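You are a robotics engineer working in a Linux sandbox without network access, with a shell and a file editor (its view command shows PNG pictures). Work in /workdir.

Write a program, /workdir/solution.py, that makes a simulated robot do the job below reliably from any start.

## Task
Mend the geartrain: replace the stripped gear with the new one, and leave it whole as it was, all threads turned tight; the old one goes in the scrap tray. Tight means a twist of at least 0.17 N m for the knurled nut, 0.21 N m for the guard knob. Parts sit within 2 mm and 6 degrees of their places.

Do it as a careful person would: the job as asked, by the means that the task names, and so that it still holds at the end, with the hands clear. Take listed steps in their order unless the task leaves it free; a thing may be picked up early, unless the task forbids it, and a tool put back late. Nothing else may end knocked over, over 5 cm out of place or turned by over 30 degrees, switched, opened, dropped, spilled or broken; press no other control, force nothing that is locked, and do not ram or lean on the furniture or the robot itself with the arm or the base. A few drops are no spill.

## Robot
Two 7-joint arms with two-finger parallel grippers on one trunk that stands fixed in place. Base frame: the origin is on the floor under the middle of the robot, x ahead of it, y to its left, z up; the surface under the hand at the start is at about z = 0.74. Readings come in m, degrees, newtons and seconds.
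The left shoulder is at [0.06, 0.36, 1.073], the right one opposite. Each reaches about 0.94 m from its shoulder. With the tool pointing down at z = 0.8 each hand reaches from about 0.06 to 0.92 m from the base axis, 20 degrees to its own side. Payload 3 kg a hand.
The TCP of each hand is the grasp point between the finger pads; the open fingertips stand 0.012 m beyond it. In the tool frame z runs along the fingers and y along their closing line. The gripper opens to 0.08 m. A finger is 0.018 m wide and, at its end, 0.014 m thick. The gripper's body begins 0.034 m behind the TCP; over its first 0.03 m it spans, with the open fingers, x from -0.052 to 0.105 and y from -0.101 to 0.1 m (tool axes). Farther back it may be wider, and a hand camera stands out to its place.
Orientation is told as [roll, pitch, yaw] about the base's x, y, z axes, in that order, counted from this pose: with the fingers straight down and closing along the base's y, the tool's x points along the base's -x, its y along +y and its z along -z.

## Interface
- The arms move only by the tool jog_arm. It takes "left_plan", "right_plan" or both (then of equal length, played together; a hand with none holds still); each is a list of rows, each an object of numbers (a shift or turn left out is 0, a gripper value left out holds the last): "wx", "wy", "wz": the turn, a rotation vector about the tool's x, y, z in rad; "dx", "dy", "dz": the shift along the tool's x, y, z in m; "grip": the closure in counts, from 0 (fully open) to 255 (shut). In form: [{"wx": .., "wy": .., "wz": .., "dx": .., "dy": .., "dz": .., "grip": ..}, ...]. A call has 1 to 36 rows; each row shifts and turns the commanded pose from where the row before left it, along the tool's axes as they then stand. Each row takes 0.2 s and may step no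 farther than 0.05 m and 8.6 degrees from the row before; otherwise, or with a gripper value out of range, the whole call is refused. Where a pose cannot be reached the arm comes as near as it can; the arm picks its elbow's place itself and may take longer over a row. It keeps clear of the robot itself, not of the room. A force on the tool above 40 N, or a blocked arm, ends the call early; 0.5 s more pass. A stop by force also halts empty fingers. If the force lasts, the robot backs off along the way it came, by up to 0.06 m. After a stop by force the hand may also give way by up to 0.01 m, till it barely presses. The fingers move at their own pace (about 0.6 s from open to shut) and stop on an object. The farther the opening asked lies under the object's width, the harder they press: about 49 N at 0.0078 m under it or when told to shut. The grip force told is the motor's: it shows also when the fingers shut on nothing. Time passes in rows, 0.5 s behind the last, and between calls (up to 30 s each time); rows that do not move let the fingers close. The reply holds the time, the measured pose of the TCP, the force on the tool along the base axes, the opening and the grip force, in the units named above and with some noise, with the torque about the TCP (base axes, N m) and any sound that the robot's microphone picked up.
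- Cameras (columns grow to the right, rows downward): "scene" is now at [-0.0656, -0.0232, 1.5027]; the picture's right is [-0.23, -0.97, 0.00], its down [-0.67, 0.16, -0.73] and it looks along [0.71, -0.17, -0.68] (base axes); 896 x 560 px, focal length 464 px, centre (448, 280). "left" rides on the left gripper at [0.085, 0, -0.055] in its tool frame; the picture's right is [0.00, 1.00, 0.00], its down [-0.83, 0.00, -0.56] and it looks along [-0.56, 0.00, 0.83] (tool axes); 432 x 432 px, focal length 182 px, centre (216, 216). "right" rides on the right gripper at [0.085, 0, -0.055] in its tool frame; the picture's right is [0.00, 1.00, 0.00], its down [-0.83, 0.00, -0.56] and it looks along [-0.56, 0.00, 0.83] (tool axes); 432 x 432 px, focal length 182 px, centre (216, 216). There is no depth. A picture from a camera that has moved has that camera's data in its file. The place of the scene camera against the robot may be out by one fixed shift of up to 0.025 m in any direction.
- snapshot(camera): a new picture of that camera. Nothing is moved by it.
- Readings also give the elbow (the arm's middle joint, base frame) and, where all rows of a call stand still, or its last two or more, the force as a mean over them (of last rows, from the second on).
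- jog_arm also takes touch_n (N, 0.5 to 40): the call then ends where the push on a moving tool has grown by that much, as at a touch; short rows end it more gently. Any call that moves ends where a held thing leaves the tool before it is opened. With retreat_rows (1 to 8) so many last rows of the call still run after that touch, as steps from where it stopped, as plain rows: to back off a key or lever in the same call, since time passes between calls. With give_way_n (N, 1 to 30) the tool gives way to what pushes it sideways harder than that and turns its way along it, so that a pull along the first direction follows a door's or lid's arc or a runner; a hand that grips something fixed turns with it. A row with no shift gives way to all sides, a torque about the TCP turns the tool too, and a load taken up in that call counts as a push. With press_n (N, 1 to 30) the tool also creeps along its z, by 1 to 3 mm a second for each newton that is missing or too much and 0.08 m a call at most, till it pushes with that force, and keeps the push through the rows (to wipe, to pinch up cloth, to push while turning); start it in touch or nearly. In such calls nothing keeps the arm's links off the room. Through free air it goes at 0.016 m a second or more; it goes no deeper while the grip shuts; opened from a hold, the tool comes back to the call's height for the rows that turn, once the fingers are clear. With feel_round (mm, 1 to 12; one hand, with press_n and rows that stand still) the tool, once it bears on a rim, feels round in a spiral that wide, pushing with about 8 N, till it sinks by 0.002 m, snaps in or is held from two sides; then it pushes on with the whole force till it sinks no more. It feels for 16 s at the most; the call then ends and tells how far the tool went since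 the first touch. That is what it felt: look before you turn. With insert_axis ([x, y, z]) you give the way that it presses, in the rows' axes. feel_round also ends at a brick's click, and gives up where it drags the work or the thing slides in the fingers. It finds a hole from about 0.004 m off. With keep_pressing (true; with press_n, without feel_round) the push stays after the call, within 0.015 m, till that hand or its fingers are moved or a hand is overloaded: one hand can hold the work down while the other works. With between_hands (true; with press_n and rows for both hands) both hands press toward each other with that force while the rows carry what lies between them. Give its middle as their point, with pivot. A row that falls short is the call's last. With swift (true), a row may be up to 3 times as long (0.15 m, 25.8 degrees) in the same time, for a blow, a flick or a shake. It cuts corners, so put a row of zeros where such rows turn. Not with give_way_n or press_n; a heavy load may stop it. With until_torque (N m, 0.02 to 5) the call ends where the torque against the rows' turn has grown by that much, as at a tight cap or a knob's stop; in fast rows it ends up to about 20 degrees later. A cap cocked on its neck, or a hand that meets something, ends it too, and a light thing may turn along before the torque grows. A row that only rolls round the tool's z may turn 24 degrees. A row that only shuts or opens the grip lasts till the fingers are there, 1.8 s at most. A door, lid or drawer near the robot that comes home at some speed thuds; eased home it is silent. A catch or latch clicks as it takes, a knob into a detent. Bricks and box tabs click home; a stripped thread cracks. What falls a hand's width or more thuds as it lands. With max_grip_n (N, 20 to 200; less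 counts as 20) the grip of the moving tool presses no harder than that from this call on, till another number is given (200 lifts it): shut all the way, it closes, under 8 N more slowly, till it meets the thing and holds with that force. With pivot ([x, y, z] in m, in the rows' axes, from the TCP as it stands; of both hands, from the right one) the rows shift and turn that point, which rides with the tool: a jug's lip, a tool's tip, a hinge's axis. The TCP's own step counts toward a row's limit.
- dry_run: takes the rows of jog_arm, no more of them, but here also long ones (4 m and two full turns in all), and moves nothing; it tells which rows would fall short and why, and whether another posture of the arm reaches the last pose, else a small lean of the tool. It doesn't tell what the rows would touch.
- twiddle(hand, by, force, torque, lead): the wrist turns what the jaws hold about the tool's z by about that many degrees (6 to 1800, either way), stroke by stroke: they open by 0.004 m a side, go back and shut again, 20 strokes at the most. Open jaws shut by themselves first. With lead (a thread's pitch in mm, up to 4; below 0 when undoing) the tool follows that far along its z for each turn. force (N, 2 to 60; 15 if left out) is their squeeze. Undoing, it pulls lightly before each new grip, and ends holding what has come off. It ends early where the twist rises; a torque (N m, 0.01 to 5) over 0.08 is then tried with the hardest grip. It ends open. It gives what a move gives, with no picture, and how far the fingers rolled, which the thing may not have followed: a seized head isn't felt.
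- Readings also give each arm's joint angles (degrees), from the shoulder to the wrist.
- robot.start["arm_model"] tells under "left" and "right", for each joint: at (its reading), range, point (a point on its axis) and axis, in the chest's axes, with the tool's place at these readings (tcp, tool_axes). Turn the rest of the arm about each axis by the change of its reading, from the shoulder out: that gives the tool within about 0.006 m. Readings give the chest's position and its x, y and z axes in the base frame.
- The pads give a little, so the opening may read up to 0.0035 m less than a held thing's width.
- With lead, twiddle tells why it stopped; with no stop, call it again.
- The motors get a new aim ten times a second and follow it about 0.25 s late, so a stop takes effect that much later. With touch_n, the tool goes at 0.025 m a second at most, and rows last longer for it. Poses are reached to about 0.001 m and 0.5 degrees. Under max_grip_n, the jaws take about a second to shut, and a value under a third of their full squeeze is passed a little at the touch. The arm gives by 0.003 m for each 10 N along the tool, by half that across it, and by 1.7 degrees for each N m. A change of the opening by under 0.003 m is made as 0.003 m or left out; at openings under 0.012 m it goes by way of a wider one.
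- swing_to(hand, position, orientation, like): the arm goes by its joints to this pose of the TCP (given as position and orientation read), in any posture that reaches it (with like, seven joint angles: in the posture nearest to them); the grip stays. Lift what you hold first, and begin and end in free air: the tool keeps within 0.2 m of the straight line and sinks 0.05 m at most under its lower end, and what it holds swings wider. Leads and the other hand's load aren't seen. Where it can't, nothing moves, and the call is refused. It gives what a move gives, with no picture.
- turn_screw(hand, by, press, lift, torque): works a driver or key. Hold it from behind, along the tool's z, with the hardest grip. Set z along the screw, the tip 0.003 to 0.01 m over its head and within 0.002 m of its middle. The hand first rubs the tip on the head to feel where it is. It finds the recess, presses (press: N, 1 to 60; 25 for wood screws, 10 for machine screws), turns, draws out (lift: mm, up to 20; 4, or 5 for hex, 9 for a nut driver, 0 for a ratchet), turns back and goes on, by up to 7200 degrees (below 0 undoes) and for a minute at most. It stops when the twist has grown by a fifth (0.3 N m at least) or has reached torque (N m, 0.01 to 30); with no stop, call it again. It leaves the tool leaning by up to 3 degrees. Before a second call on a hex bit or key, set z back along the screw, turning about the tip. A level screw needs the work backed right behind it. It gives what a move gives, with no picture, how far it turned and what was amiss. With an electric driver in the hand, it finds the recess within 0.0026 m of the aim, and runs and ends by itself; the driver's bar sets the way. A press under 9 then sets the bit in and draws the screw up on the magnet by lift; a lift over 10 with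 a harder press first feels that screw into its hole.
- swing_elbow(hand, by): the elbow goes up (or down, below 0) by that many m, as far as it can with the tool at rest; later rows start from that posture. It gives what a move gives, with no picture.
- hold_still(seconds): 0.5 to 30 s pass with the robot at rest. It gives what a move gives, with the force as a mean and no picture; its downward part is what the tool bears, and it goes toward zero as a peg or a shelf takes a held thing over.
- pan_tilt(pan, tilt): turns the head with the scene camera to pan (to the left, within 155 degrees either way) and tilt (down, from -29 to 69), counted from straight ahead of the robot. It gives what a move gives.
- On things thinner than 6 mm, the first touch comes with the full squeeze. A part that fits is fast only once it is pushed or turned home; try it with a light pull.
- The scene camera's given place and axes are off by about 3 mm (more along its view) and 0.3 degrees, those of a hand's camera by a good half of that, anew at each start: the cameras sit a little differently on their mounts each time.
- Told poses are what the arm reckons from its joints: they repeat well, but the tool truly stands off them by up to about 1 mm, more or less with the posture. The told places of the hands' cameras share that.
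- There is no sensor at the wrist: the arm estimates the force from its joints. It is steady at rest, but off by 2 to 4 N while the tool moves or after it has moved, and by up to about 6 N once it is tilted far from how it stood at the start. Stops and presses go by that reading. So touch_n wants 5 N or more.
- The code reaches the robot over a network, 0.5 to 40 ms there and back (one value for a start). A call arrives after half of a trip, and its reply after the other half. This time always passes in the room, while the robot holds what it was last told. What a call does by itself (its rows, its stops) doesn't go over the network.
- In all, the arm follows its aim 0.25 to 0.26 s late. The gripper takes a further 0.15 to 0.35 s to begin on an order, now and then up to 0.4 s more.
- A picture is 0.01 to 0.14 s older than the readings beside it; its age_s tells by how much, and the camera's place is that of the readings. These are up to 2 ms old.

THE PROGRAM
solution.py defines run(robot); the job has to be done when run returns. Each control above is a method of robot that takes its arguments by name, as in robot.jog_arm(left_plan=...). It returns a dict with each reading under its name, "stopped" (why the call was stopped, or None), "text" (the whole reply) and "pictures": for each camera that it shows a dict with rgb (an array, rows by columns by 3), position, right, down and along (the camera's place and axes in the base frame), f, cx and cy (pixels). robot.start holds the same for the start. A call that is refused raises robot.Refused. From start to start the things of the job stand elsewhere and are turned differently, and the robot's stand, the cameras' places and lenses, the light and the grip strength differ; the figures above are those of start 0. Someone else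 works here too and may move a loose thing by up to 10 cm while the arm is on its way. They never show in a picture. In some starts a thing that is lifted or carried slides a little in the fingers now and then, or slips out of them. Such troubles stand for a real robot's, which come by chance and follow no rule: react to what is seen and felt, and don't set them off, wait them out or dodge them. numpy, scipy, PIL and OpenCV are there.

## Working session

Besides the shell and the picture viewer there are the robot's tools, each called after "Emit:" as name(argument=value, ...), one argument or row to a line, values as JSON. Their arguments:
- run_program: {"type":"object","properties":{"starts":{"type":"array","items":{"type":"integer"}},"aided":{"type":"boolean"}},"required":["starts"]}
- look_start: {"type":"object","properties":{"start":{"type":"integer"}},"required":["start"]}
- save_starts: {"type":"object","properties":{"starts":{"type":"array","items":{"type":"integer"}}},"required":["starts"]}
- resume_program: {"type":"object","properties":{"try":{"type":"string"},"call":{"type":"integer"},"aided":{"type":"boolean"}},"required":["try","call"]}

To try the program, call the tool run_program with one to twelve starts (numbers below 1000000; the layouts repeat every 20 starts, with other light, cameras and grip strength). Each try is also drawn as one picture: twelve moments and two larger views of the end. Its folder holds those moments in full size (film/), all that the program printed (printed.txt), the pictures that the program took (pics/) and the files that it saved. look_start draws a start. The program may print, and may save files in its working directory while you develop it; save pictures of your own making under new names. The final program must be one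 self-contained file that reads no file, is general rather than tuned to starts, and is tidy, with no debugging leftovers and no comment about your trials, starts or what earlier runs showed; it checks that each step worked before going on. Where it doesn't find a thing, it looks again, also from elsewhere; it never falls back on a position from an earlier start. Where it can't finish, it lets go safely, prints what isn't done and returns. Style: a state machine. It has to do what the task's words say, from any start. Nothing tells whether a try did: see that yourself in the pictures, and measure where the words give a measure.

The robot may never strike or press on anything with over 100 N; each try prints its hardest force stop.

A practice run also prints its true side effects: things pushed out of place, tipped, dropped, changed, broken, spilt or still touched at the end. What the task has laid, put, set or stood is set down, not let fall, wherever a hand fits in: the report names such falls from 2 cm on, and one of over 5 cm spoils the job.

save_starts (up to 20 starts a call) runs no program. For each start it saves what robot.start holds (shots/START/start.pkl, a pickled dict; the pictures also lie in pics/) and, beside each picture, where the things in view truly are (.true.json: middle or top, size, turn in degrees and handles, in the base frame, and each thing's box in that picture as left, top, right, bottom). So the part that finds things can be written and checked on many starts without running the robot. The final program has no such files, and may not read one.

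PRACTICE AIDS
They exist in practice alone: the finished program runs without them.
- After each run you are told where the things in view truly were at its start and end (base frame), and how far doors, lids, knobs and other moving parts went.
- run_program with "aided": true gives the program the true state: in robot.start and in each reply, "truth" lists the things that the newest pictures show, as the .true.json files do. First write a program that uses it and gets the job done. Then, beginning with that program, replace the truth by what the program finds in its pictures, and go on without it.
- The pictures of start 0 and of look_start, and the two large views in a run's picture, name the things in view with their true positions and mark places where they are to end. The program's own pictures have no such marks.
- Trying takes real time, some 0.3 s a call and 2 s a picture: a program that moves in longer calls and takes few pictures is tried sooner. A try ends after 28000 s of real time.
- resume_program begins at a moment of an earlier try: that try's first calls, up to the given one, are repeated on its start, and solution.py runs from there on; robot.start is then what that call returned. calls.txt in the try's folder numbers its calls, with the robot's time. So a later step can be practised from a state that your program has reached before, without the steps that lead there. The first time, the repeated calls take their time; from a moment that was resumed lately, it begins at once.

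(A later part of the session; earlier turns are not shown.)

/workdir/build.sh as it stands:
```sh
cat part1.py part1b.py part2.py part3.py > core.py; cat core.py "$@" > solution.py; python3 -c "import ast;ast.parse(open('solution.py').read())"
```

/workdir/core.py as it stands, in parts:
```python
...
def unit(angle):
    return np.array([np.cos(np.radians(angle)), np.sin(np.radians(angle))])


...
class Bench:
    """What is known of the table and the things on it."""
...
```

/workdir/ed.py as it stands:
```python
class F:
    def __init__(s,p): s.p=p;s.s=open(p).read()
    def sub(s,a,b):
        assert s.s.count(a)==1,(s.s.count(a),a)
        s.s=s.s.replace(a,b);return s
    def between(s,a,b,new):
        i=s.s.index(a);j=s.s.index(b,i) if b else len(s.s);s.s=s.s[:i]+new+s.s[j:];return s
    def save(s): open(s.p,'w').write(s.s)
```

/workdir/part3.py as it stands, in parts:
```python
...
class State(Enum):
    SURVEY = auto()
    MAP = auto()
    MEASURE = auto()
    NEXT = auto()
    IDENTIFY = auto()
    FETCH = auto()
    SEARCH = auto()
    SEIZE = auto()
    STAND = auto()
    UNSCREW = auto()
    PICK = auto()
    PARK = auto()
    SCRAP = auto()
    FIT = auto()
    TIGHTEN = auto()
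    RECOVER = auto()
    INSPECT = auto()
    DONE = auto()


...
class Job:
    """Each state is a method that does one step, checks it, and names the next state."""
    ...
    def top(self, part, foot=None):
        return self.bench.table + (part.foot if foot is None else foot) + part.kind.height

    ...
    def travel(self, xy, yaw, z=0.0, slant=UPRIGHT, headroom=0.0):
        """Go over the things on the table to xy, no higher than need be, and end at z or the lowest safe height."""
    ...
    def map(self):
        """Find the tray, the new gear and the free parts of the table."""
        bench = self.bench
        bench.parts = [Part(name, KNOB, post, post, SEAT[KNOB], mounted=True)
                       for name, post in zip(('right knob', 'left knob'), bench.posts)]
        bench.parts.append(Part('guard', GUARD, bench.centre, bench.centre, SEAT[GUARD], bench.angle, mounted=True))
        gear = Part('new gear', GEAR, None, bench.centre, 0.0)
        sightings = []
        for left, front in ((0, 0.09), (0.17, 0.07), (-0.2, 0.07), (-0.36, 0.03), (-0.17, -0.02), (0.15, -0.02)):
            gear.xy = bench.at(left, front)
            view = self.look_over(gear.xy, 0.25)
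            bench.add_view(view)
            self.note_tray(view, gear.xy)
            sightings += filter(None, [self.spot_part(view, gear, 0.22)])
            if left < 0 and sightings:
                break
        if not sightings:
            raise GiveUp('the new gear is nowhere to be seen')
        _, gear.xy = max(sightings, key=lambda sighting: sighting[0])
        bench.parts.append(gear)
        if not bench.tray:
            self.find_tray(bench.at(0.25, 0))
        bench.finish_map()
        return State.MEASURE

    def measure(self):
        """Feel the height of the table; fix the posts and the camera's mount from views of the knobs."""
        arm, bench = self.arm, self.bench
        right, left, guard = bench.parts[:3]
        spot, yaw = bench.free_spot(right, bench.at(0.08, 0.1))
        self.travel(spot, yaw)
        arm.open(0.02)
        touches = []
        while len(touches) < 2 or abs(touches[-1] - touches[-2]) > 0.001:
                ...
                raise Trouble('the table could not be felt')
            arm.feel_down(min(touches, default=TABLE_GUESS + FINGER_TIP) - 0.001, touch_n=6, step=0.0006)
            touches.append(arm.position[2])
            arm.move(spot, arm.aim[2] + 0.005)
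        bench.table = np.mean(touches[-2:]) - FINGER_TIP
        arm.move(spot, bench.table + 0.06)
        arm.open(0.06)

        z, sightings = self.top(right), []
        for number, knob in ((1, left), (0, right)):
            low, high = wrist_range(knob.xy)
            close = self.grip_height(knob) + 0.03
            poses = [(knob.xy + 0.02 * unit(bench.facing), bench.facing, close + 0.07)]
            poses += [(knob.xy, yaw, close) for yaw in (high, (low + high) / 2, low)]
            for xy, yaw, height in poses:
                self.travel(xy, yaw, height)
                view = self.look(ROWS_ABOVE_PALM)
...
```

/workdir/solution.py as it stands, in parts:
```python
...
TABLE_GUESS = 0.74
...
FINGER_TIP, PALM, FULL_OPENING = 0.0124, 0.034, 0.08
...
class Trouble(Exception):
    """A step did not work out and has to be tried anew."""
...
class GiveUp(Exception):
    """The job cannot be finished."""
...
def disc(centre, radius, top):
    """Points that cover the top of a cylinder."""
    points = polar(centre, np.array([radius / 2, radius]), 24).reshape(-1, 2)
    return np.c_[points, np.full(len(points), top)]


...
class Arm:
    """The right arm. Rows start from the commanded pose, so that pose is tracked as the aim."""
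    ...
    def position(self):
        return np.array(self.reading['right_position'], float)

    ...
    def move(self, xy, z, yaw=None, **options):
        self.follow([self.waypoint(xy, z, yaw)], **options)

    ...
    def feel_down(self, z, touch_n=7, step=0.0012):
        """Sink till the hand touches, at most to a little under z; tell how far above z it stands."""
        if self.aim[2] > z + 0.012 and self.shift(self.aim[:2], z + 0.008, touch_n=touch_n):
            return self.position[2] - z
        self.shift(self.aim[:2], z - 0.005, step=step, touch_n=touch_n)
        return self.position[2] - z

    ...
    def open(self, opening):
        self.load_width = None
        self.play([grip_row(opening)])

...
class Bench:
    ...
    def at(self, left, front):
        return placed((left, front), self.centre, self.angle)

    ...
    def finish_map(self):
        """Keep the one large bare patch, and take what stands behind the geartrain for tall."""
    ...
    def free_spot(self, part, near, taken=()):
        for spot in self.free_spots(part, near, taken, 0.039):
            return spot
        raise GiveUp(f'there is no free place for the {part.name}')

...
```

```bash
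cd /workdir && python3 - <<'E'
from ed import F
F('part3.py').between('''    def measure(self):''','''        z, sightings = self.top(right), []''','''    def feel(self):
        """Feel the height of the table; as something may lie under the fingers, two places have to agree on it."""
        arm, bench = self.arm, self.bench
        levels, touched = [], []
        for left in (0.08, -0.08, 0.2, -0.2, 0.0):
            spot, yaw = bench.free_spot(bench.parts[0], bench.at(left, 0.1), touched)
            touched.append(disc(spot, 0.06, 0))
            self.travel(spot, yaw)
            arm.open(0.02)
            arm.feel_down(min([TABLE_GUESS, *levels]) + FINGER_TIP - 0.001, touch_n=6, step=0.0006)
            levels.append(arm.position[2] - FINGER_TIP)
            arm.move(spot, TABLE_GUESS + 0.06)
            lowest = [level for level in levels if level < min(levels) + 0.0015]
            if len(lowest) > 1:
                bench.table = np.mean(lowest)
                return State.MEASURE
        raise Trouble('the table could not be felt')

    def measure(self):
        """Fix the posts and the camera's mount from views of the knobs."""
        bench = self.bench
        right, left, guard = bench.parts[:3]
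        self.arm.open(0.06)
''').sub('''        bench.finish_map()
        return State.MEASURE
''','''        bench.finish_map()
        return State.FEEL
''').sub('''    MEASURE = auto()
''','''    FEEL = auto()
    MEASURE = auto()
''').save()
E
cat > feelonly.py <<'E'


_feel_down = Arm.feel_down
def _fd(self, *a, **k):
    r = _feel_down(self, *a, **k); print('touch', self.position.round(4).tolist()); return r
Arm.feel_down = _fd
def _next(self):
    print('table %.4f' % self.bench.table, 'posts', np.round(self.bench.posts, 4).tolist()); self.errands = []; raise GiveUp('test')
Job.next = _next
E
sh build.sh feelonly.py && grep -n "def feel(self)" -A45 solution.py
```

```text
1392:    def feel(self):
1393-        """Feel the height of the table; as something may lie under the fingers, two places have to agree on it."""
1394-        arm, bench = self.arm, self.bench
1395-        levels, touched = [], []
1396-        for left in (0.08, -0.08, 0.2, -0.2, 0.0):
1397-            spot, yaw = bench.free_spot(bench.parts[0], bench.at(left, 0.1), touched)
1398-            touched.append(disc(spot, 0.06, 0))
1399-            self.travel(spot, yaw)
1400-            arm.open(0.02)
1401-            arm.feel_down(min([TABLE_GUESS, *levels]) + FINGER_TIP - 0.001, touch_n=6, step=0.0006)
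1402-            levels.append(arm.position[2] - FINGER_TIP)
1403-            arm.move(spot, TABLE_GUESS + 0.06)
1404-            lowest = [level for level in levels if level < min(levels) + 0.0015]
1405-            if len(lowest) > 1:
1406-                bench.table = np.mean(lowest)
1407-                return State.MEASURE
1408-        raise Trouble('the table could not be felt')
1409-
1410-    def measure(self):
1411-        """Fix the posts and the camera's mount from views of the knobs."""
1412-        bench = self.bench
1413-        right, left, guard = bench.parts[:3]
1414-        self.arm.open(0.06)
1415-        z, sightings = self.top(right), []
1416-        for number, knob in ((1, left), (0, right)):
1417-            low, high = wrist_range(knob.xy)
1418-            close = self.grip_height(knob) + 0.03
1419-            poses = [(knob.xy + 0.02 * unit(bench.facing), bench.facing, close + 0.07)]
1420-            poses += [(knob.xy, yaw, close) for yaw in (high, (low + high) / 2, low)]
1421-            for xy, yaw, height in poses:
1422-                self.travel(xy, yaw, height)
1423-                view = self.look(ROWS_ABOVE_PALM)
1424-                found = self.ring_near(view, KNOB, knob.xy, z, 0.018)
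1425-                if found is not None:
1426-                    sightings.append((view.picture, number, view.pixel(np.r_[found, z])))
1427-        if len(sightings) < 6:
1428-            raise Trouble('the knobs did not show well')
1429-        self.mount, posts = calibrate(sightings, bench.posts, z)
1430-        bench.set_posts(posts)
1431-        for part, home in zip((right, left, guard), (*bench.posts, bench.centre)):
1432-            part.home = part.xy = home
1433-        guard.angle = bench.angle
1434-        self.guard_spot = bench.free_spot(guard, bench.at(0, PARKING_ROW))[0]
1435-        return State.NEXT
1436-
1437-    def next(self):
```

Emit:
run_program(
  starts=[426,1,3,4,7,10,12,13,14,17],
)

```text
start 426: the program ran to its end; ended at 90 s after 51 calls; force stops 0; side effects: none; picture: runs/045_start426/film.png
truly, at the start (base frame, m): small gear middle [0.665, -0.126, 0.771], turned -90.0 degrees; thrust collar middle [0.665, -0.126, 0.786], turned -90.0 degrees; new gear middle [0.569, -0.229, 0.751], turned 17.0 degrees; thrust collar middle [0.665, -0.172, 0.786], turned -90.0 degrees; large gear middle [0.665, -0.226, 0.771], turned -90.0 degrees; thrust collar middle [0.665, -0.226, 0.786], turned -90.0 degrees; gear guard middle [0.665, -0.18, 0.828], turned -90.0 degrees; knurled nut middle [0.665, -0.126, 0.797], turned -90.0 degrees; knurled nut middle [0.665, -0.172, 0.797], turned -90.0 degrees; knurled nut middle [0.665, -0.226, 0.797], turned -90.0 degrees; guard knob middle [0.665, -0.084, 0.829], turned -90.0 degrees; guard knob middle [0.665, -0.276, 0.829], turned -90.0 degrees; stripped gear middle [0.665, -0.172, 0.771], turned -90.0 degrees; scrap tray top [0.67, 0.08, 0.744], turned -90.0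 degrees; scrap tray middle [0.67, 0.08, 0.754], turned -90.0 degrees
truly, at the end (base frame, m): small gear middle [0.665, -0.126, 0.771], turned -90.0 degrees; thrust collar middle [0.665, -0.126, 0.786], turned -90.0 degrees; new gear middle [0.569, -0.229, 0.751], turned 17.0 degrees; thrust collar middle [0.665, -0.172, 0.786], turned -90.0 degrees; large gear middle [0.665, -0.226, 0.771], turned -90.0 degrees; thrust collar middle [0.665, -0.226, 0.786], turned -90.0 degrees; gear guard middle [0.665, -0.18, 0.828], turned -90.0 degrees; knurled nut middle [0.665, -0.126, 0.797], turned -90.0 degrees; knurled nut middle [0.665, -0.172, 0.797], turned -90.0 degrees; knurled nut middle [0.665, -0.226, 0.797], turned -90.0 degrees; guard knob middle [0.665, -0.084, 0.829], turned -90.0 degrees; guard knob middle [0.665, -0.276, 0.829], turned -90.0 degrees; stripped gear middle [0.665, -0.172, 0.771], turned -90.0 degrees; scrap tray top [0.67, 0.08, 0.744], turned -90.0 degrees; pump leaflet middle [0.916, -0.4, 0.873], turned 90.0 degrees; scrap tray middle [0.67, 0.08, 0.754], turned -90.0 degrees
touch [0.5386, -0.0997, 0.7521]
touch [0.5379, -0.2902, 0.7523]
table 0.7398 posts [[0.665, -0.2759], [0.665, -0.0835]]
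Stopped, because test. Not done: the last check.

start 1: the program ran to its end; ended at 89 s after 51 calls; force stops 0; side effects: none; picture: runs/045_start1/film.png
truly, at the start (base frame, m): small gear middle [0.615, 0.024, 0.771], turned -90.0 degrees; thrust collar middle [0.615, 0.024, 0.786], turned -90.0 degrees; new gear middle [0.619, -0.242, 0.751], turned -174.0 degrees; thrust collar middle [0.615, -0.022, 0.786], turned -90.0 degrees; large gear middle [0.615, -0.076, 0.771], turned -90.0 degrees; thrust collar middle [0.615, -0.076, 0.786], turned -90.0 degrees; gear guard middle [0.615, -0.03, 0.828], turned -90.0 degrees; knurled nut middle [0.615, 0.024, 0.797], turned -90.0 degrees; knurled nut middle [0.615, -0.022, 0.797], turned -90.0 degrees; knurled nut middle [0.615, -0.076, 0.797], turned -90.0 degrees; guard knob middle [0.615, 0.066, 0.829], turned -90.0 degrees; guard knob middle [0.615, -0.126, 0.829], turned -90.0 degrees; stripped gear middle [0.615, -0.022, 0.771], turned -90.0 degrees; scrap tray top [0.62, 0.23, 0.744], turned -90.0 degrees; scrap tray middle [0.62, 0.23, 0.754], turned -90.0 degrees; gear leaflet middle [0.815, 0.288, 0.873], turned -94.0 degrees
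truly, at the end (base frame, m): small gear middle [0.615, 0.024, 0.771], turned -90.0 degrees; thrust collar middle [0.615, 0.024, 0.786], turned -90.0 degrees; new gear middle [0.619, -0.242, 0.751], turned -174.0 degrees; thrust collar middle [0.615, -0.022, 0.786], turned -90.0 degrees; large gear middle [0.615, -0.076, 0.771], turned -90.0 degrees; thrust collar middle [0.615, -0.076, 0.786], turned -90.0 degrees; gear guard middle [0.615, -0.03, 0.828], turned -90.0 degrees; knurled nut middle [0.615, 0.024, 0.797], turned -90.0 degrees; knurled nut middle [0.615, -0.022, 0.797], turned -90.0 degrees; knurled nut middle [0.615, -0.076, 0.797], turned -90.0 degrees; guard knob middle [0.615, 0.066, 0.829], turned -90.0 degrees; guard knob middle [0.615, -0.126, 0.829], turned -90.0 degrees; stripped gear middle [0.615, -0.022, 0.771], turned -90.0 degrees; scrap tray top [0.62, 0.23, 0.744], turned -90.0 degrees; pump leaflet middle [0.866, -0.25, 0.873], turned 90.0 degrees; scrap tray middle [0.62, 0.23, 0.754], turned -90.0 degrees
touch [0.4849, 0.052, 0.7523]
touch [0.4845, -0.1091, 0.7524]
table 0.7399 posts [[0.615, -0.1255], [0.6149, 0.0664]]
Stopped, because test. Not done: the last check.

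start 3: the program ran to its end; ended at 92 s after 51 calls; force stops 0; side effects: none; picture: runs/045_start3/film.png
truly, at the start (base frame, m): small gear middle [0.665, -0.026, 0.771], turned -90.0 degrees; thrust collar middle [0.665, -0.026, 0.786], turned -90.0 degrees; new gear middle [0.581, -0.298, 0.751], turned 25.0 degrees; thrust collar middle [0.665, -0.072, 0.786], turned -90.0 degrees; large gear middle [0.665, -0.126, 0.771], turned -90.0 degrees; thrust collar middle [0.665, -0.126, 0.786], turned -90.0 degrees; gear guard middle [0.665, -0.08, 0.828], turned -90.0 degrees; knurled nut middle [0.665, -0.026, 0.797], turned -90.0 degrees; knurled nut middle [0.665, -0.072, 0.797], turned -90.0 degrees; knurled nut middle [0.665, -0.126, 0.797], turned -90.0 degrees; guard knob middle [0.665, 0.016, 0.829], turned -90.0 degrees; guard knob middle [0.665, -0.176, 0.829], turned -90.0 degrees; stripped gear middle [0.665, -0.072, 0.771], turned -90.0 degrees; scrap tray top [0.708, 0.102, 0.744], turned -179.0 degrees; scrap tray middle [0.708, 0.102, 0.754], turned -179.0 degrees; gear leaflet middle [0.934, 0.157, 0.873], turned -94.0 degrees
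truly, at the end (base frame, m): small gear middle [0.665, -0.026, 0.771], turned -90.0 degrees; thrust collar middle [0.665, -0.026, 0.786], turned -90.0 degrees; new gear middle [0.581, -0.298, 0.751], turned 25.0 degrees; thrust collar middle [0.665, -0.072, 0.786], turned -90.0 degrees; large gear middle [0.665, -0.126, 0.771], turned -90.0 degrees; thrust collar middle [0.665, -0.126, 0.786], turned -90.0 degrees; gear guard middle [0.665, -0.08, 0.828], turned -90.0 degrees; knurled nut middle [0.665, -0.026, 0.797], turned -90.0 degrees; knurled nut middle [0.665, -0.072, 0.797], turned -90.0 degrees; knurled nut middle [0.665, -0.126, 0.797], turned -90.0 degrees; guard knob middle [0.665, 0.016, 0.829], turned -90.0 degrees; guard knob middle [0.665, -0.176, 0.829], turned -90.0 degrees; stripped gear middle [0.665, -0.072, 0.771], turned -90.0 degrees; scrap tray top [0.708, 0.102, 0.744], turned -179.0 degrees; pump leaflet middle [0.916, -0.3, 0.873], turned 90.0 degrees; scrap tray middle [0.708, 0.102, 0.754], turned -179.0 degrees
touch [0.5369, 0.0034, 0.7521]
touch [0.5364, -0.1573, 0.7523]
table 0.7398 posts [[0.6648, -0.1757], [0.6649, 0.0161]]
Stopped, because test. Not done: the last check.

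start 4: the program ran to its end; ended at 90 s after 51 calls; force stops 0; side effects: none; picture: runs/045_start4/film.png
truly, at the start (base frame, m): small gear middle [0.715, -0.126, 0.771], turned -90.0 degrees; thrust collar middle [0.715, -0.126, 0.786], turned -90.0 degrees; new gear middle [0.767, -0.401, 0.751], turned 152.0 degrees; thrust collar middle [0.715, -0.172, 0.786], turned -90.0 degrees; large gear middle [0.715, -0.226, 0.771], turned -90.0 degrees; thrust collar middle [0.715, -0.226, 0.786], turned -90.0 degrees; gear guard middle [0.715, -0.18, 0.828], turned -90.0 degrees; knurled nut middle [0.715, -0.126, 0.797], turned -90.0 degrees; knurled nut middle [0.715, -0.172, 0.797], turned -90.0 degrees; knurled nut middle [0.715, -0.226, 0.797], turned -90.0 degrees; guard knob middle [0.715, -0.084, 0.829], turned -90.0 degrees; guard knob middle [0.715, -0.276, 0.829], turned -90.0 degrees; stripped gear middle [0.715, -0.172, 0.771], turned -90.0 degrees; scrap tray top [0.72, 0.08, 0.744], turned -90.0 degrees; scrap tray middle [0.72, 0.08, 0.754], turned -90.0 degrees; gear leaflet middle [0.977, 0.073, 0.873], turned -73.0 degrees
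truly, at the end (base frame, m): small gear middle [0.715, -0.126, 0.771], turned -90.0 degrees; thrust collar middle [0.715, -0.126, 0.786], turned -90.0 degrees; new gear middle [0.767, -0.401, 0.751], turned 152.0 degrees; thrust collar middle [0.715, -0.172, 0.786], turned -90.0 degrees; large gear middle [0.715, -0.226, 0.771], turned -90.0 degrees; thrust collar middle [0.715, -0.226, 0.786], turned -90.0 degrees; gear guard middle [0.715, -0.18, 0.828], turned -90.0 degrees; knurled nut middle [0.715, -0.126, 0.797], turned -90.0 degrees; knurled nut middle [0.715, -0.172, 0.797], turned -90.0 degrees; knurled nut middle [0.715, -0.226, 0.797], turned -90.0 degrees; guard knob middle [0.715, -0.084, 0.829], turned -90.0 degrees; guard knob middle [0.715, -0.276, 0.829], turned -90.0 degrees; stripped gear middle [0.715, -0.172, 0.771], turned -90.0 degrees; scrap tray top [0.72, 0.08, 0.744], turned -90.0 degrees; pump leaflet middle [0.966, -0.4, 0.873], turned 90.0 degrees; scrap tray middle [0.72, 0.08, 0.754], turned -90.0 degrees
touch [0.5854, -0.1095, 0.7519]
touch [0.5853, -0.26, 0.7521]
table 0.7396 posts [[0.7151, -0.2764], [0.7151, -0.0841]]
Stopped, because test. Not done: the last check.

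start 7: the program ran to its end; ended at 92 s after 51 calls; force stops 0; side effects: none; picture: runs/045_start7/film.png
truly, at the start (base frame, m): small gear middle [0.715, -0.076, 0.771], turned -90.0 degrees; thrust collar middle [0.715, -0.076, 0.786], turned -90.0 degrees; new gear middle [0.644, -0.327, 0.751], turned -82.0 degrees; thrust collar middle [0.715, -0.122, 0.786], turned -90.0 degrees; large gear middle [0.715, -0.176, 0.771], turned -90.0 degrees; thrust collar middle [0.715, -0.176, 0.786], turned -90.0 degrees; gear guard middle [0.715, -0.13, 0.828], turned -90.0 degrees; knurled nut middle [0.715, -0.076, 0.797], turned -90.0 degrees; knurled nut middle [0.715, -0.122, 0.797], turned -90.0 degrees; knurled nut middle [0.715, -0.176, 0.797], turned -90.0 degrees; guard knob middle [0.715, -0.034, 0.829], turned -90.0 degrees; guard knob middle [0.715, -0.226, 0.829], turned -90.0 degrees; stripped gear middle [0.715, -0.122, 0.771], turned -90.0 degrees; scrap tray top [0.72, 0.13, 0.744], turned -90.0 degrees; scrap tray middle [0.72, 0.13, 0.754], turned -90.0 degrees; gear leaflet middle [0.91, 0.124, 0.873], turned -97.0 degrees
truly, at the end (base frame, m): small gear middle [0.715, -0.076, 0.771], turned -90.0 degrees; thrust collar middle [0.715, -0.076, 0.786], turned -90.0 degrees; new gear middle [0.644, -0.327, 0.751], turned -82.0 degrees; thrust collar middle [0.715, -0.122, 0.786], turned -90.0 degrees; large gear middle [0.715, -0.176, 0.771], turned -90.0 degrees; thrust collar middle [0.715, -0.176, 0.786], turned -90.0 degrees; gear guard middle [0.715, -0.13, 0.828], turned -90.0 degrees; knurled nut middle [0.715, -0.076, 0.797], turned -90.0 degrees; knurled nut middle [0.715, -0.122, 0.797], turned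 -90.0 degrees; knurled nut middle [0.715, -0.176, 0.797], turned -90.0 degrees; guard knob middle [0.715, -0.034, 0.829], turned -90.0 degrees; guard knob middle [0.715, -0.226, 0.829], turned -90.0 degrees; stripped gear middle [0.715, -0.122, 0.771], turned -90.0 degrees; scrap tray top [0.72, 0.13, 0.744], turned -90.0 degrees; pump leaflet middle [0.966, -0.35, 0.873], turned 90.0 degrees; scrap tray middle [0.72, 0.13, 0.754], turned -90.0 degrees
touch [0.5864, -0.049, 0.7523]
touch [0.5861, -0.2196, 0.7524]
table 0.7399 posts [[0.715, -0.2263], [0.715, -0.0343]]
Stopped, because test. Not done: the last check.

start 10: the program ran to its end; ended at 90 s after 51 calls; force stops 0; side effects: none; picture: runs/045_start10/film.png
truly, at the start (base frame, m): small gear middle [0.665, -0.026, 0.771], turned -90.0 degrees; new gear middle [0.682, -0.419, 0.751], turned 48.0 degrees; thrust collar middle [0.665, -0.072, 0.786], turned -90.0 degrees; large gear middle [0.665, -0.126, 0.771], turned -90.0 degrees; gear guard middle [0.665, -0.08, 0.828], turned -90.0 degrees; knurled nut middle [0.665, -0.026, 0.797], turned -90.0 degrees; knurled nut middle [0.665, -0.072, 0.797], turned -90.0 degrees; knurled nut middle [0.665, -0.126, 0.797], turned -90.0 degrees; guard knob middle [0.665, 0.016, 0.829], turned -90.0 degrees; guard knob middle [0.665, -0.176, 0.829], turned -90.0 degrees; stripped gear middle [0.665, -0.072, 0.771], turned -90.0 degrees; scrap tray top [0.632, 0.104, 0.744], turned -1.0 degrees; scrap tray middle [0.632, 0.104, 0.754], turned -1.0 degrees
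truly, at the end (base frame, m): small gear middle [0.665, -0.026, 0.771], turned -90.0 degrees; thrust collar middle [0.665, -0.026, 0.786], turned -90.0 degrees; new gear middle [0.682, -0.419, 0.751], turned 48.0 degrees; thrust collar middle [0.665, -0.072, 0.786], turned -90.0 degrees; large gear middle [0.665, -0.126, 0.771], turned -90.0 degrees; thrust collar middle [0.665, -0.126, 0.786], turned -90.0 degrees; gear guard middle [0.665, -0.08, 0.828], turned -90.0 degrees; knurled nut middle [0.665, -0.026, 0.797], turned -90.0 degrees; knurled nut middle [0.665, -0.072, 0.797], turned -90.0 degrees; knurled nut middle [0.665, -0.126, 0.797], turned -90.0 degrees; guard knob middle [0.665, 0.016, 0.829], turned -90.0 degrees; guard knob middle [0.665, -0.176, 0.829], turned -90.0 degrees; stripped gear middle [0.665, -0.072, 0.771], turned -90.0 degrees; scrap tray top [0.632, 0.104, 0.744], turned -1.0 degrees; pump leaflet middle [0.916, -0.3, 0.873], turned 90.0 degrees; scrap tray middle [0.632, 0.104, 0.754], turned -1.0 degrees
touch [0.534, 0.0047, 0.7528]
touch [0.5349, -0.1553, 0.7528]
table 0.7404 posts [[0.6653, -0.1755], [0.6652, 0.0164]]
Stopped, because test. Not done: the last check.

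start 12: the program ran to its end; ended at 91 s after 51 calls; force stops 0; side effects: none; picture: runs/045_start12/film.png
truly, at the start (base frame, m): small gear middle [0.665, -0.076, 0.771], turned -90.0 degrees; thrust collar middle [0.665, -0.076, 0.786], turned -90.0 degrees; new gear middle [0.572, -0.426, 0.751], turned -3.0 degrees; thrust collar middle [0.665, -0.122, 0.786], turned -90.0 degrees; large gear middle [0.665, -0.176, 0.771], turned -90.0 degrees; thrust collar middle [0.665, -0.176, 0.786], turned -90.0 degrees; gear guard middle [0.665, -0.13, 0.828], turned -90.0 degrees; knurled nut middle [0.665, -0.076, 0.797], turned -90.0 degrees; knurled nut middle [0.665, -0.122, 0.797], turned -90.0 degrees; knurled nut middle [0.665, -0.176, 0.797], turned -90.0 degrees; guard knob middle [0.665, -0.034, 0.829], turned -90.0 degrees; guard knob middle [0.665, -0.226, 0.829], turned -90.0 degrees; stripped gear middle [0.665, -0.122, 0.771], turned -90.0 degrees; scrap tray top [0.67, 0.13, 0.744], turned -90.0 degrees; scrap tray middle [0.67, 0.13, 0.754], turned -90.0 degrees; pump leaflet middle [0.916, -0.35, 0.873], turned 90.0 degrees
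truly, at the end (base frame, m): small gear middle [0.665, -0.076, 0.771], turned -90.0 degrees; thrust collar middle [0.665, -0.076, 0.786], turned -90.0 degrees; new gear middle [0.572, -0.426, 0.751], turned -3.0 degrees; thrust collar middle [0.665, -0.122, 0.786], turned -90.0 degrees; large gear middle [0.665, -0.176, 0.771], turned -90.0 degrees; thrust collar middle [0.665, -0.176, 0.786], turned -90.0 degrees; gear guard middle [0.665, -0.13, 0.828], turned -90.0 degrees; knurled nut middle [0.665, -0.076, 0.797], turned -90.0 degrees; knurled nut middle [0.665, -0.122, 0.797], turned -90.0 degrees; knurled nut middle [0.665, -0.176, 0.797], turned -90.0 degrees; guard knob middle [0.665, -0.034, 0.829], turned -90.0 degrees; guard knob middle [0.665, -0.226, 0.829], turned -90.0 degrees; stripped gear middle [0.665, -0.122, 0.771], turned -90.0 degrees; scrap tray top [0.67, 0.13, 0.744], turned -90.0 degrees; pump leaflet middle [0.916, -0.35, 0.873], turned 90.0 degrees; scrap tray middle [0.67, 0.13, 0.754], turned -90.0 degrees
touch [0.535, -0.048, 0.7521]
touch [0.5358, -0.2081, 0.7521]
table 0.7397 posts [[0.6655, -0.2257], [0.6651, -0.0337]]
Stopped, because test. Not done: the last check.

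start 13: the program ran to its end; ended at 90 s after 51 calls; force stops 0; side effects: none; picture: runs/045_start13/film.png
truly, at the start (base frame, m): small gear middle [0.715, 0.024, 0.771], turned -90.0 degrees; new gear middle [0.752, -0.217, 0.751], turned 116.0 degrees; thrust collar middle [0.715, -0.022, 0.786], turned -90.0 degrees; large gear middle [0.715, -0.076, 0.771], turned -90.0 degrees; thrust collar middle [0.715, -0.076, 0.786], turned -90.0 degrees; gear guard middle [0.715, -0.03, 0.828], turned -90.0 degrees; knurled nut middle [0.715, 0.024, 0.797], turned -90.0 degrees; knurled nut middle [0.715, -0.022, 0.797], turned -90.0 degrees; knurled nut middle [0.715, -0.076, 0.797], turned -90.0 degrees; guard knob middle [0.715, 0.066, 0.829], turned -90.0 degrees; guard knob middle [0.715, -0.126, 0.829], turned -90.0 degrees; stripped gear middle [0.715, -0.022, 0.771], turned -90.0 degrees; scrap tray top [0.71, 0.163, 0.744], turned 24.0 degrees; scrap tray middle [0.71, 0.163, 0.754], turned 24.0 degrees; gear leaflet middle [0.941, 0.205, 0.873], turned -85.0 degrees
truly, at the end (base frame, m): small gear middle [0.715, 0.024, 0.771], turned -90.0 degrees; thrust collar middle [0.715, 0.024, 0.786], turned -90.0 degrees; new gear middle [0.752, -0.217, 0.751], turned 116.0 degrees; thrust collar middle [0.715, -0.022, 0.786], turned -90.0 degrees; large gear middle [0.715, -0.076, 0.771], turned -90.0 degrees; thrust collar middle [0.715, -0.076, 0.786], turned -90.0 degrees; gear guard middle [0.715, -0.03, 0.828], turned -90.0 degrees; knurled nut middle [0.715, 0.024, 0.797], turned -90.0 degrees; knurled nut middle [0.715, -0.022, 0.797], turned -90.0 degrees; knurled nut middle [0.715, -0.076, 0.797], turned -90.0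 degrees; guard knob middle [0.715, 0.066, 0.829], turned -90.0 degrees; guard knob middle [0.715, -0.126, 0.829], turned -90.0 degrees; stripped gear middle [0.715, -0.022, 0.771], turned -90.0 degrees; scrap tray top [0.71, 0.163, 0.744], turned 24.0 degrees; pump leaflet middle [0.966, -0.25, 0.873], turned 90.0 degrees; scrap tray middle [0.71, 0.163, 0.754], turned 24.0 degrees
touch [0.5882, 0.0497, 0.7522]
touch [0.5883, -0.1103, 0.7523]
table 0.7399 posts [[0.7155, -0.1272], [0.7159, 0.0652]]
Stopped, because test. Not done: the last check.

start 14: the program ran to its end; ended at 88 s after 51 calls; force stops 0; side effects: none; picture: runs/045_start14/film.png
truly, at the start (base frame, m): small gear middle [0.665, -0.176, 0.771], turned -90.0 degrees; thrust collar middle [0.665, -0.176, 0.786], turned -90.0 degrees; new gear middle [0.584, -0.361, 0.751], turned -77.0 degrees; thrust collar middle [0.665, -0.222, 0.786], turned -90.0 degrees; large gear middle [0.665, -0.276, 0.771], turned -90.0 degrees; thrust collar middle [0.665, -0.276, 0.786], turned -90.0 degrees; gear guard middle [0.665, -0.23, 0.828], turned -90.0 degrees; knurled nut middle [0.665, -0.176, 0.797], turned -90.0 degrees; knurled nut middle [0.665, -0.222, 0.797], turned -90.0 degrees; knurled nut middle [0.665, -0.276, 0.797], turned -90.0 degrees; guard knob middle [0.665, -0.134, 0.829], turned -90.0 degrees; guard knob middle [0.665, -0.326, 0.829], turned -90.0 degrees; stripped gear middle [0.665, -0.222, 0.771], turned -90.0 degrees; scrap tray top [0.67, 0.03, 0.744], turned -90.0 degrees; scrap tray middle [0.67, 0.03, 0.754], turned -90.0 degrees; gear leaflet middle [0.893, 0.016, 0.873], turned -90.0 degrees
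truly, at the end (base frame, m): small gear middle [0.665, -0.176, 0.771], turned -90.0 degrees; thrust collar middle [0.665, -0.176, 0.786], turned -90.0 degrees; new gear middle [0.584, -0.361, 0.751], turned -77.0 degrees; thrust collar middle [0.665, -0.222, 0.786], turned -90.0 degrees; large gear middle [0.665, -0.276, 0.771], turned -90.0 degrees; thrust collar middle [0.665, -0.276, 0.786], turned -90.0 degrees; gear guard middle [0.665, -0.23, 0.828], turned -90.0 degrees; knurled nut middle [0.665, -0.176, 0.797], turned -90.0 degrees; knurled nut middle [0.665, -0.222, 0.797], turned -90.0 degrees; knurled nut middle [0.665, -0.276, 0.797], turned -90.0 degrees; guard knob middle [0.665, -0.134, 0.829], turned -90.0 degrees; guard knob middle [0.665, -0.326, 0.829], turned -90.0 degrees; stripped gear middle [0.665, -0.222, 0.771], turned -90.0 degrees; scrap tray top [0.67, 0.03, 0.744], turned -90.0 degrees; pump leaflet middle [0.916, -0.45, 0.873], turned 90.0 degrees; fuse cover middle [0.62, 0.495, 0.776], turned -90.0 degrees
touch [0.5377, -0.1512, 0.7524]
touch [0.5374, -0.3008, 0.7525]
table 0.7400 posts [[0.6657, -0.3253], [0.6653, -0.1331]]
Stopped, because test. Not done: the last check.

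start 17: the program ran to its end; ended at 90 s after 51 calls; force stops 0; side effects: none; picture: runs/045_start17/film.png
truly, at the start (base frame, m): small gear middle [0.715, -0.076, 0.771], turned -90.0 degrees; thrust collar middle [0.715, -0.076, 0.786], turned -90.0 degrees; new gear middle [0.757, -0.347, 0.751], turned -52.0 degrees; thrust collar middle [0.715, -0.122, 0.786], turned -90.0 degrees; large gear middle [0.715, -0.176, 0.771], turned -90.0 degrees; thrust collar middle [0.715, -0.176, 0.786], turned -90.0 degrees; gear guard middle [0.715, -0.13, 0.828], turned -90.0 degrees; knurled nut middle [0.715, -0.076, 0.797], turned -90.0 degrees; knurled nut middle [0.715, -0.122, 0.797], turned -90.0 degrees; knurled nut middle [0.715, -0.176, 0.797], turned -90.0 degrees; guard knob middle [0.715, -0.034, 0.829], turned -90.0 degrees; guard knob middle [0.715, -0.226, 0.829], turned -90.0 degrees; stripped gear middle [0.715, -0.122, 0.771], turned -90.0 degrees; scrap tray top [0.72, 0.13, 0.744], turned -90.0 degrees; scrap tray middle [0.72, 0.13, 0.754], turned -90.0 degrees; gear leaflet middle [0.914, 0.191, 0.873], turned -88.0 degrees
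truly, at the end (base frame, m): small gear middle [0.715, -0.076, 0.771], turned -90.0 degrees; thrust collar middle [0.715, -0.076, 0.786], turned -90.0 degrees; new gear middle [0.757, -0.347, 0.751], turned -52.0 degrees; thrust collar middle [0.715, -0.122, 0.786], turned -90.0 degrees; large gear middle [0.715, -0.176, 0.771], turned -90.0 degrees; thrust collar middle [0.715, -0.176, 0.786], turned -90.0 degrees; gear guard middle [0.715, -0.13, 0.828], turned -90.0 degrees; knurled nut middle [0.715, -0.076, 0.797], turned -90.0 degrees; knurled nut middle [0.715, -0.122, 0.797], turned -90.0 degrees; knurled nut middle [0.715, -0.176, 0.797], turned -90.0 degrees; guard knob middle [0.715, -0.034, 0.829], turned -90.0 degrees; guard knob middle [0.715, -0.226, 0.829], turned -90.0 degrees; stripped gear middle [0.715, -0.122, 0.771], turned -90.0 degrees; scrap tray top [0.72, 0.13, 0.744], turned -90.0 degrees; pump leaflet middle [0.966, -0.35, 0.873], turned 90.0 degrees; scrap tray middle [0.72, 0.13, 0.754], turned -90.0 degrees
touch [0.5845, -0.0476, 0.752]
touch [0.5842, -0.2084, 0.7524]
table 0.7398 posts [[0.7149, -0.226], [0.7149, -0.034]]
Stopped, because test. Not done: the last check.
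```

```bash
cd /workdir && cat > ongear.py <<'E'


_free_spot = Bench.free_spot
def _fs(self, part, near, taken=()):
    if not hasattr(self, 'once'):
        self.once = True
        return self.parts[-1].xy + 0.038 * unit(self.angle), self.facing
    return _free_spot(self, part, near, taken)
Bench.free_spot = _fs
E
sh build.sh feelonly.py ongear.py
```

```text
(no output)
```

Emit:
run_program(
  starts=[6],
)

```text
start 6: the program ran to its end; ended at 95 s after 55 calls; force stops 0; side effects: none; picture: runs/046_start6/film.png
truly, at the start (base frame, m): small gear middle [0.665, -0.126, 0.771], turned -90.0 degrees; thrust collar middle [0.665, -0.126, 0.786], turned -90.0 degrees; new gear middle [0.569, -0.229, 0.751], turned 17.0 degrees; thrust collar middle [0.665, -0.172, 0.786], turned -90.0 degrees; large gear middle [0.665, -0.226, 0.771], turned -90.0 degrees; thrust collar middle [0.665, -0.226, 0.786], turned -90.0 degrees; gear guard middle [0.665, -0.18, 0.828], turned -90.0 degrees; knurled nut middle [0.665, -0.126, 0.797], turned -90.0 degrees; knurled nut middle [0.665, -0.172, 0.797], turned -90.0 degrees; knurled nut middle [0.665, -0.226, 0.797], turned -90.0 degrees; guard knob middle [0.665, -0.084, 0.829], turned -90.0 degrees; guard knob middle [0.665, -0.276, 0.829], turned -90.0 degrees; stripped gear middle [0.665, -0.172, 0.771], turned -90.0 degrees; scrap tray top [0.67, 0.08, 0.744], turned -90.0 degrees; scrap tray middle [0.67, 0.08, 0.754], turned -90.0 degrees
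truly, at the end (base frame, m): small gear middle [0.665, -0.126, 0.771], turned -90.0 degrees; thrust collar middle [0.665, -0.126, 0.786], turned -90.0 degrees; new gear middle [0.558, -0.152, 0.751], turned 14.0 degrees; thrust collar middle [0.665, -0.172, 0.786], turned -90.0 degrees; large gear middle [0.665, -0.226, 0.771], turned -90.0 degrees; thrust collar middle [0.665, -0.226, 0.786], turned -90.0 degrees; gear guard middle [0.665, -0.18, 0.828], turned -90.0 degrees; knurled nut middle [0.665, -0.126, 0.797], turned -90.0 degrees; knurled nut middle [0.665, -0.172, 0.797], turned -90.0 degrees; knurled nut middle [0.665, -0.226, 0.797], turned -90.0 degrees; guard knob middle [0.665, -0.084, 0.829], turned -90.0 degrees; guard knob middle [0.665, -0.276, 0.829], turned -90.0 degrees; stripped gear middle [0.665, -0.172, 0.771], turned -90.0 degrees; scrap tray top [0.67, 0.08, 0.744], turned -90.0 degrees; pump leaflet middle [0.916, -0.4, 0.873], turned 90.0 degrees; scrap tray middle [0.67, 0.08, 0.754], turned -90.0 degrees
touch [0.5682, -0.1904, 0.7628]
touch [0.5354, -0.2891, 0.753]
touch [0.534, 0.0207, 0.7533]
table 0.7408 posts [[0.6645, -0.2765], [0.6648, -0.0846]]
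Stopped, because test. Not done: the last check.
```

```bash
cd /workdir && sh build.sh && mkdir -p bak7 && cp part*.py solution.py bak7/ && md5sum solution.py && diff bak6/solution.py solution.py | grep -c '^[<>]'; tail -3 solution.py
```

```text
1a60cca30feb70bd235b85aa36a1a9c8  solution.py
40

def run(robot):
    Job(robot).run()
```

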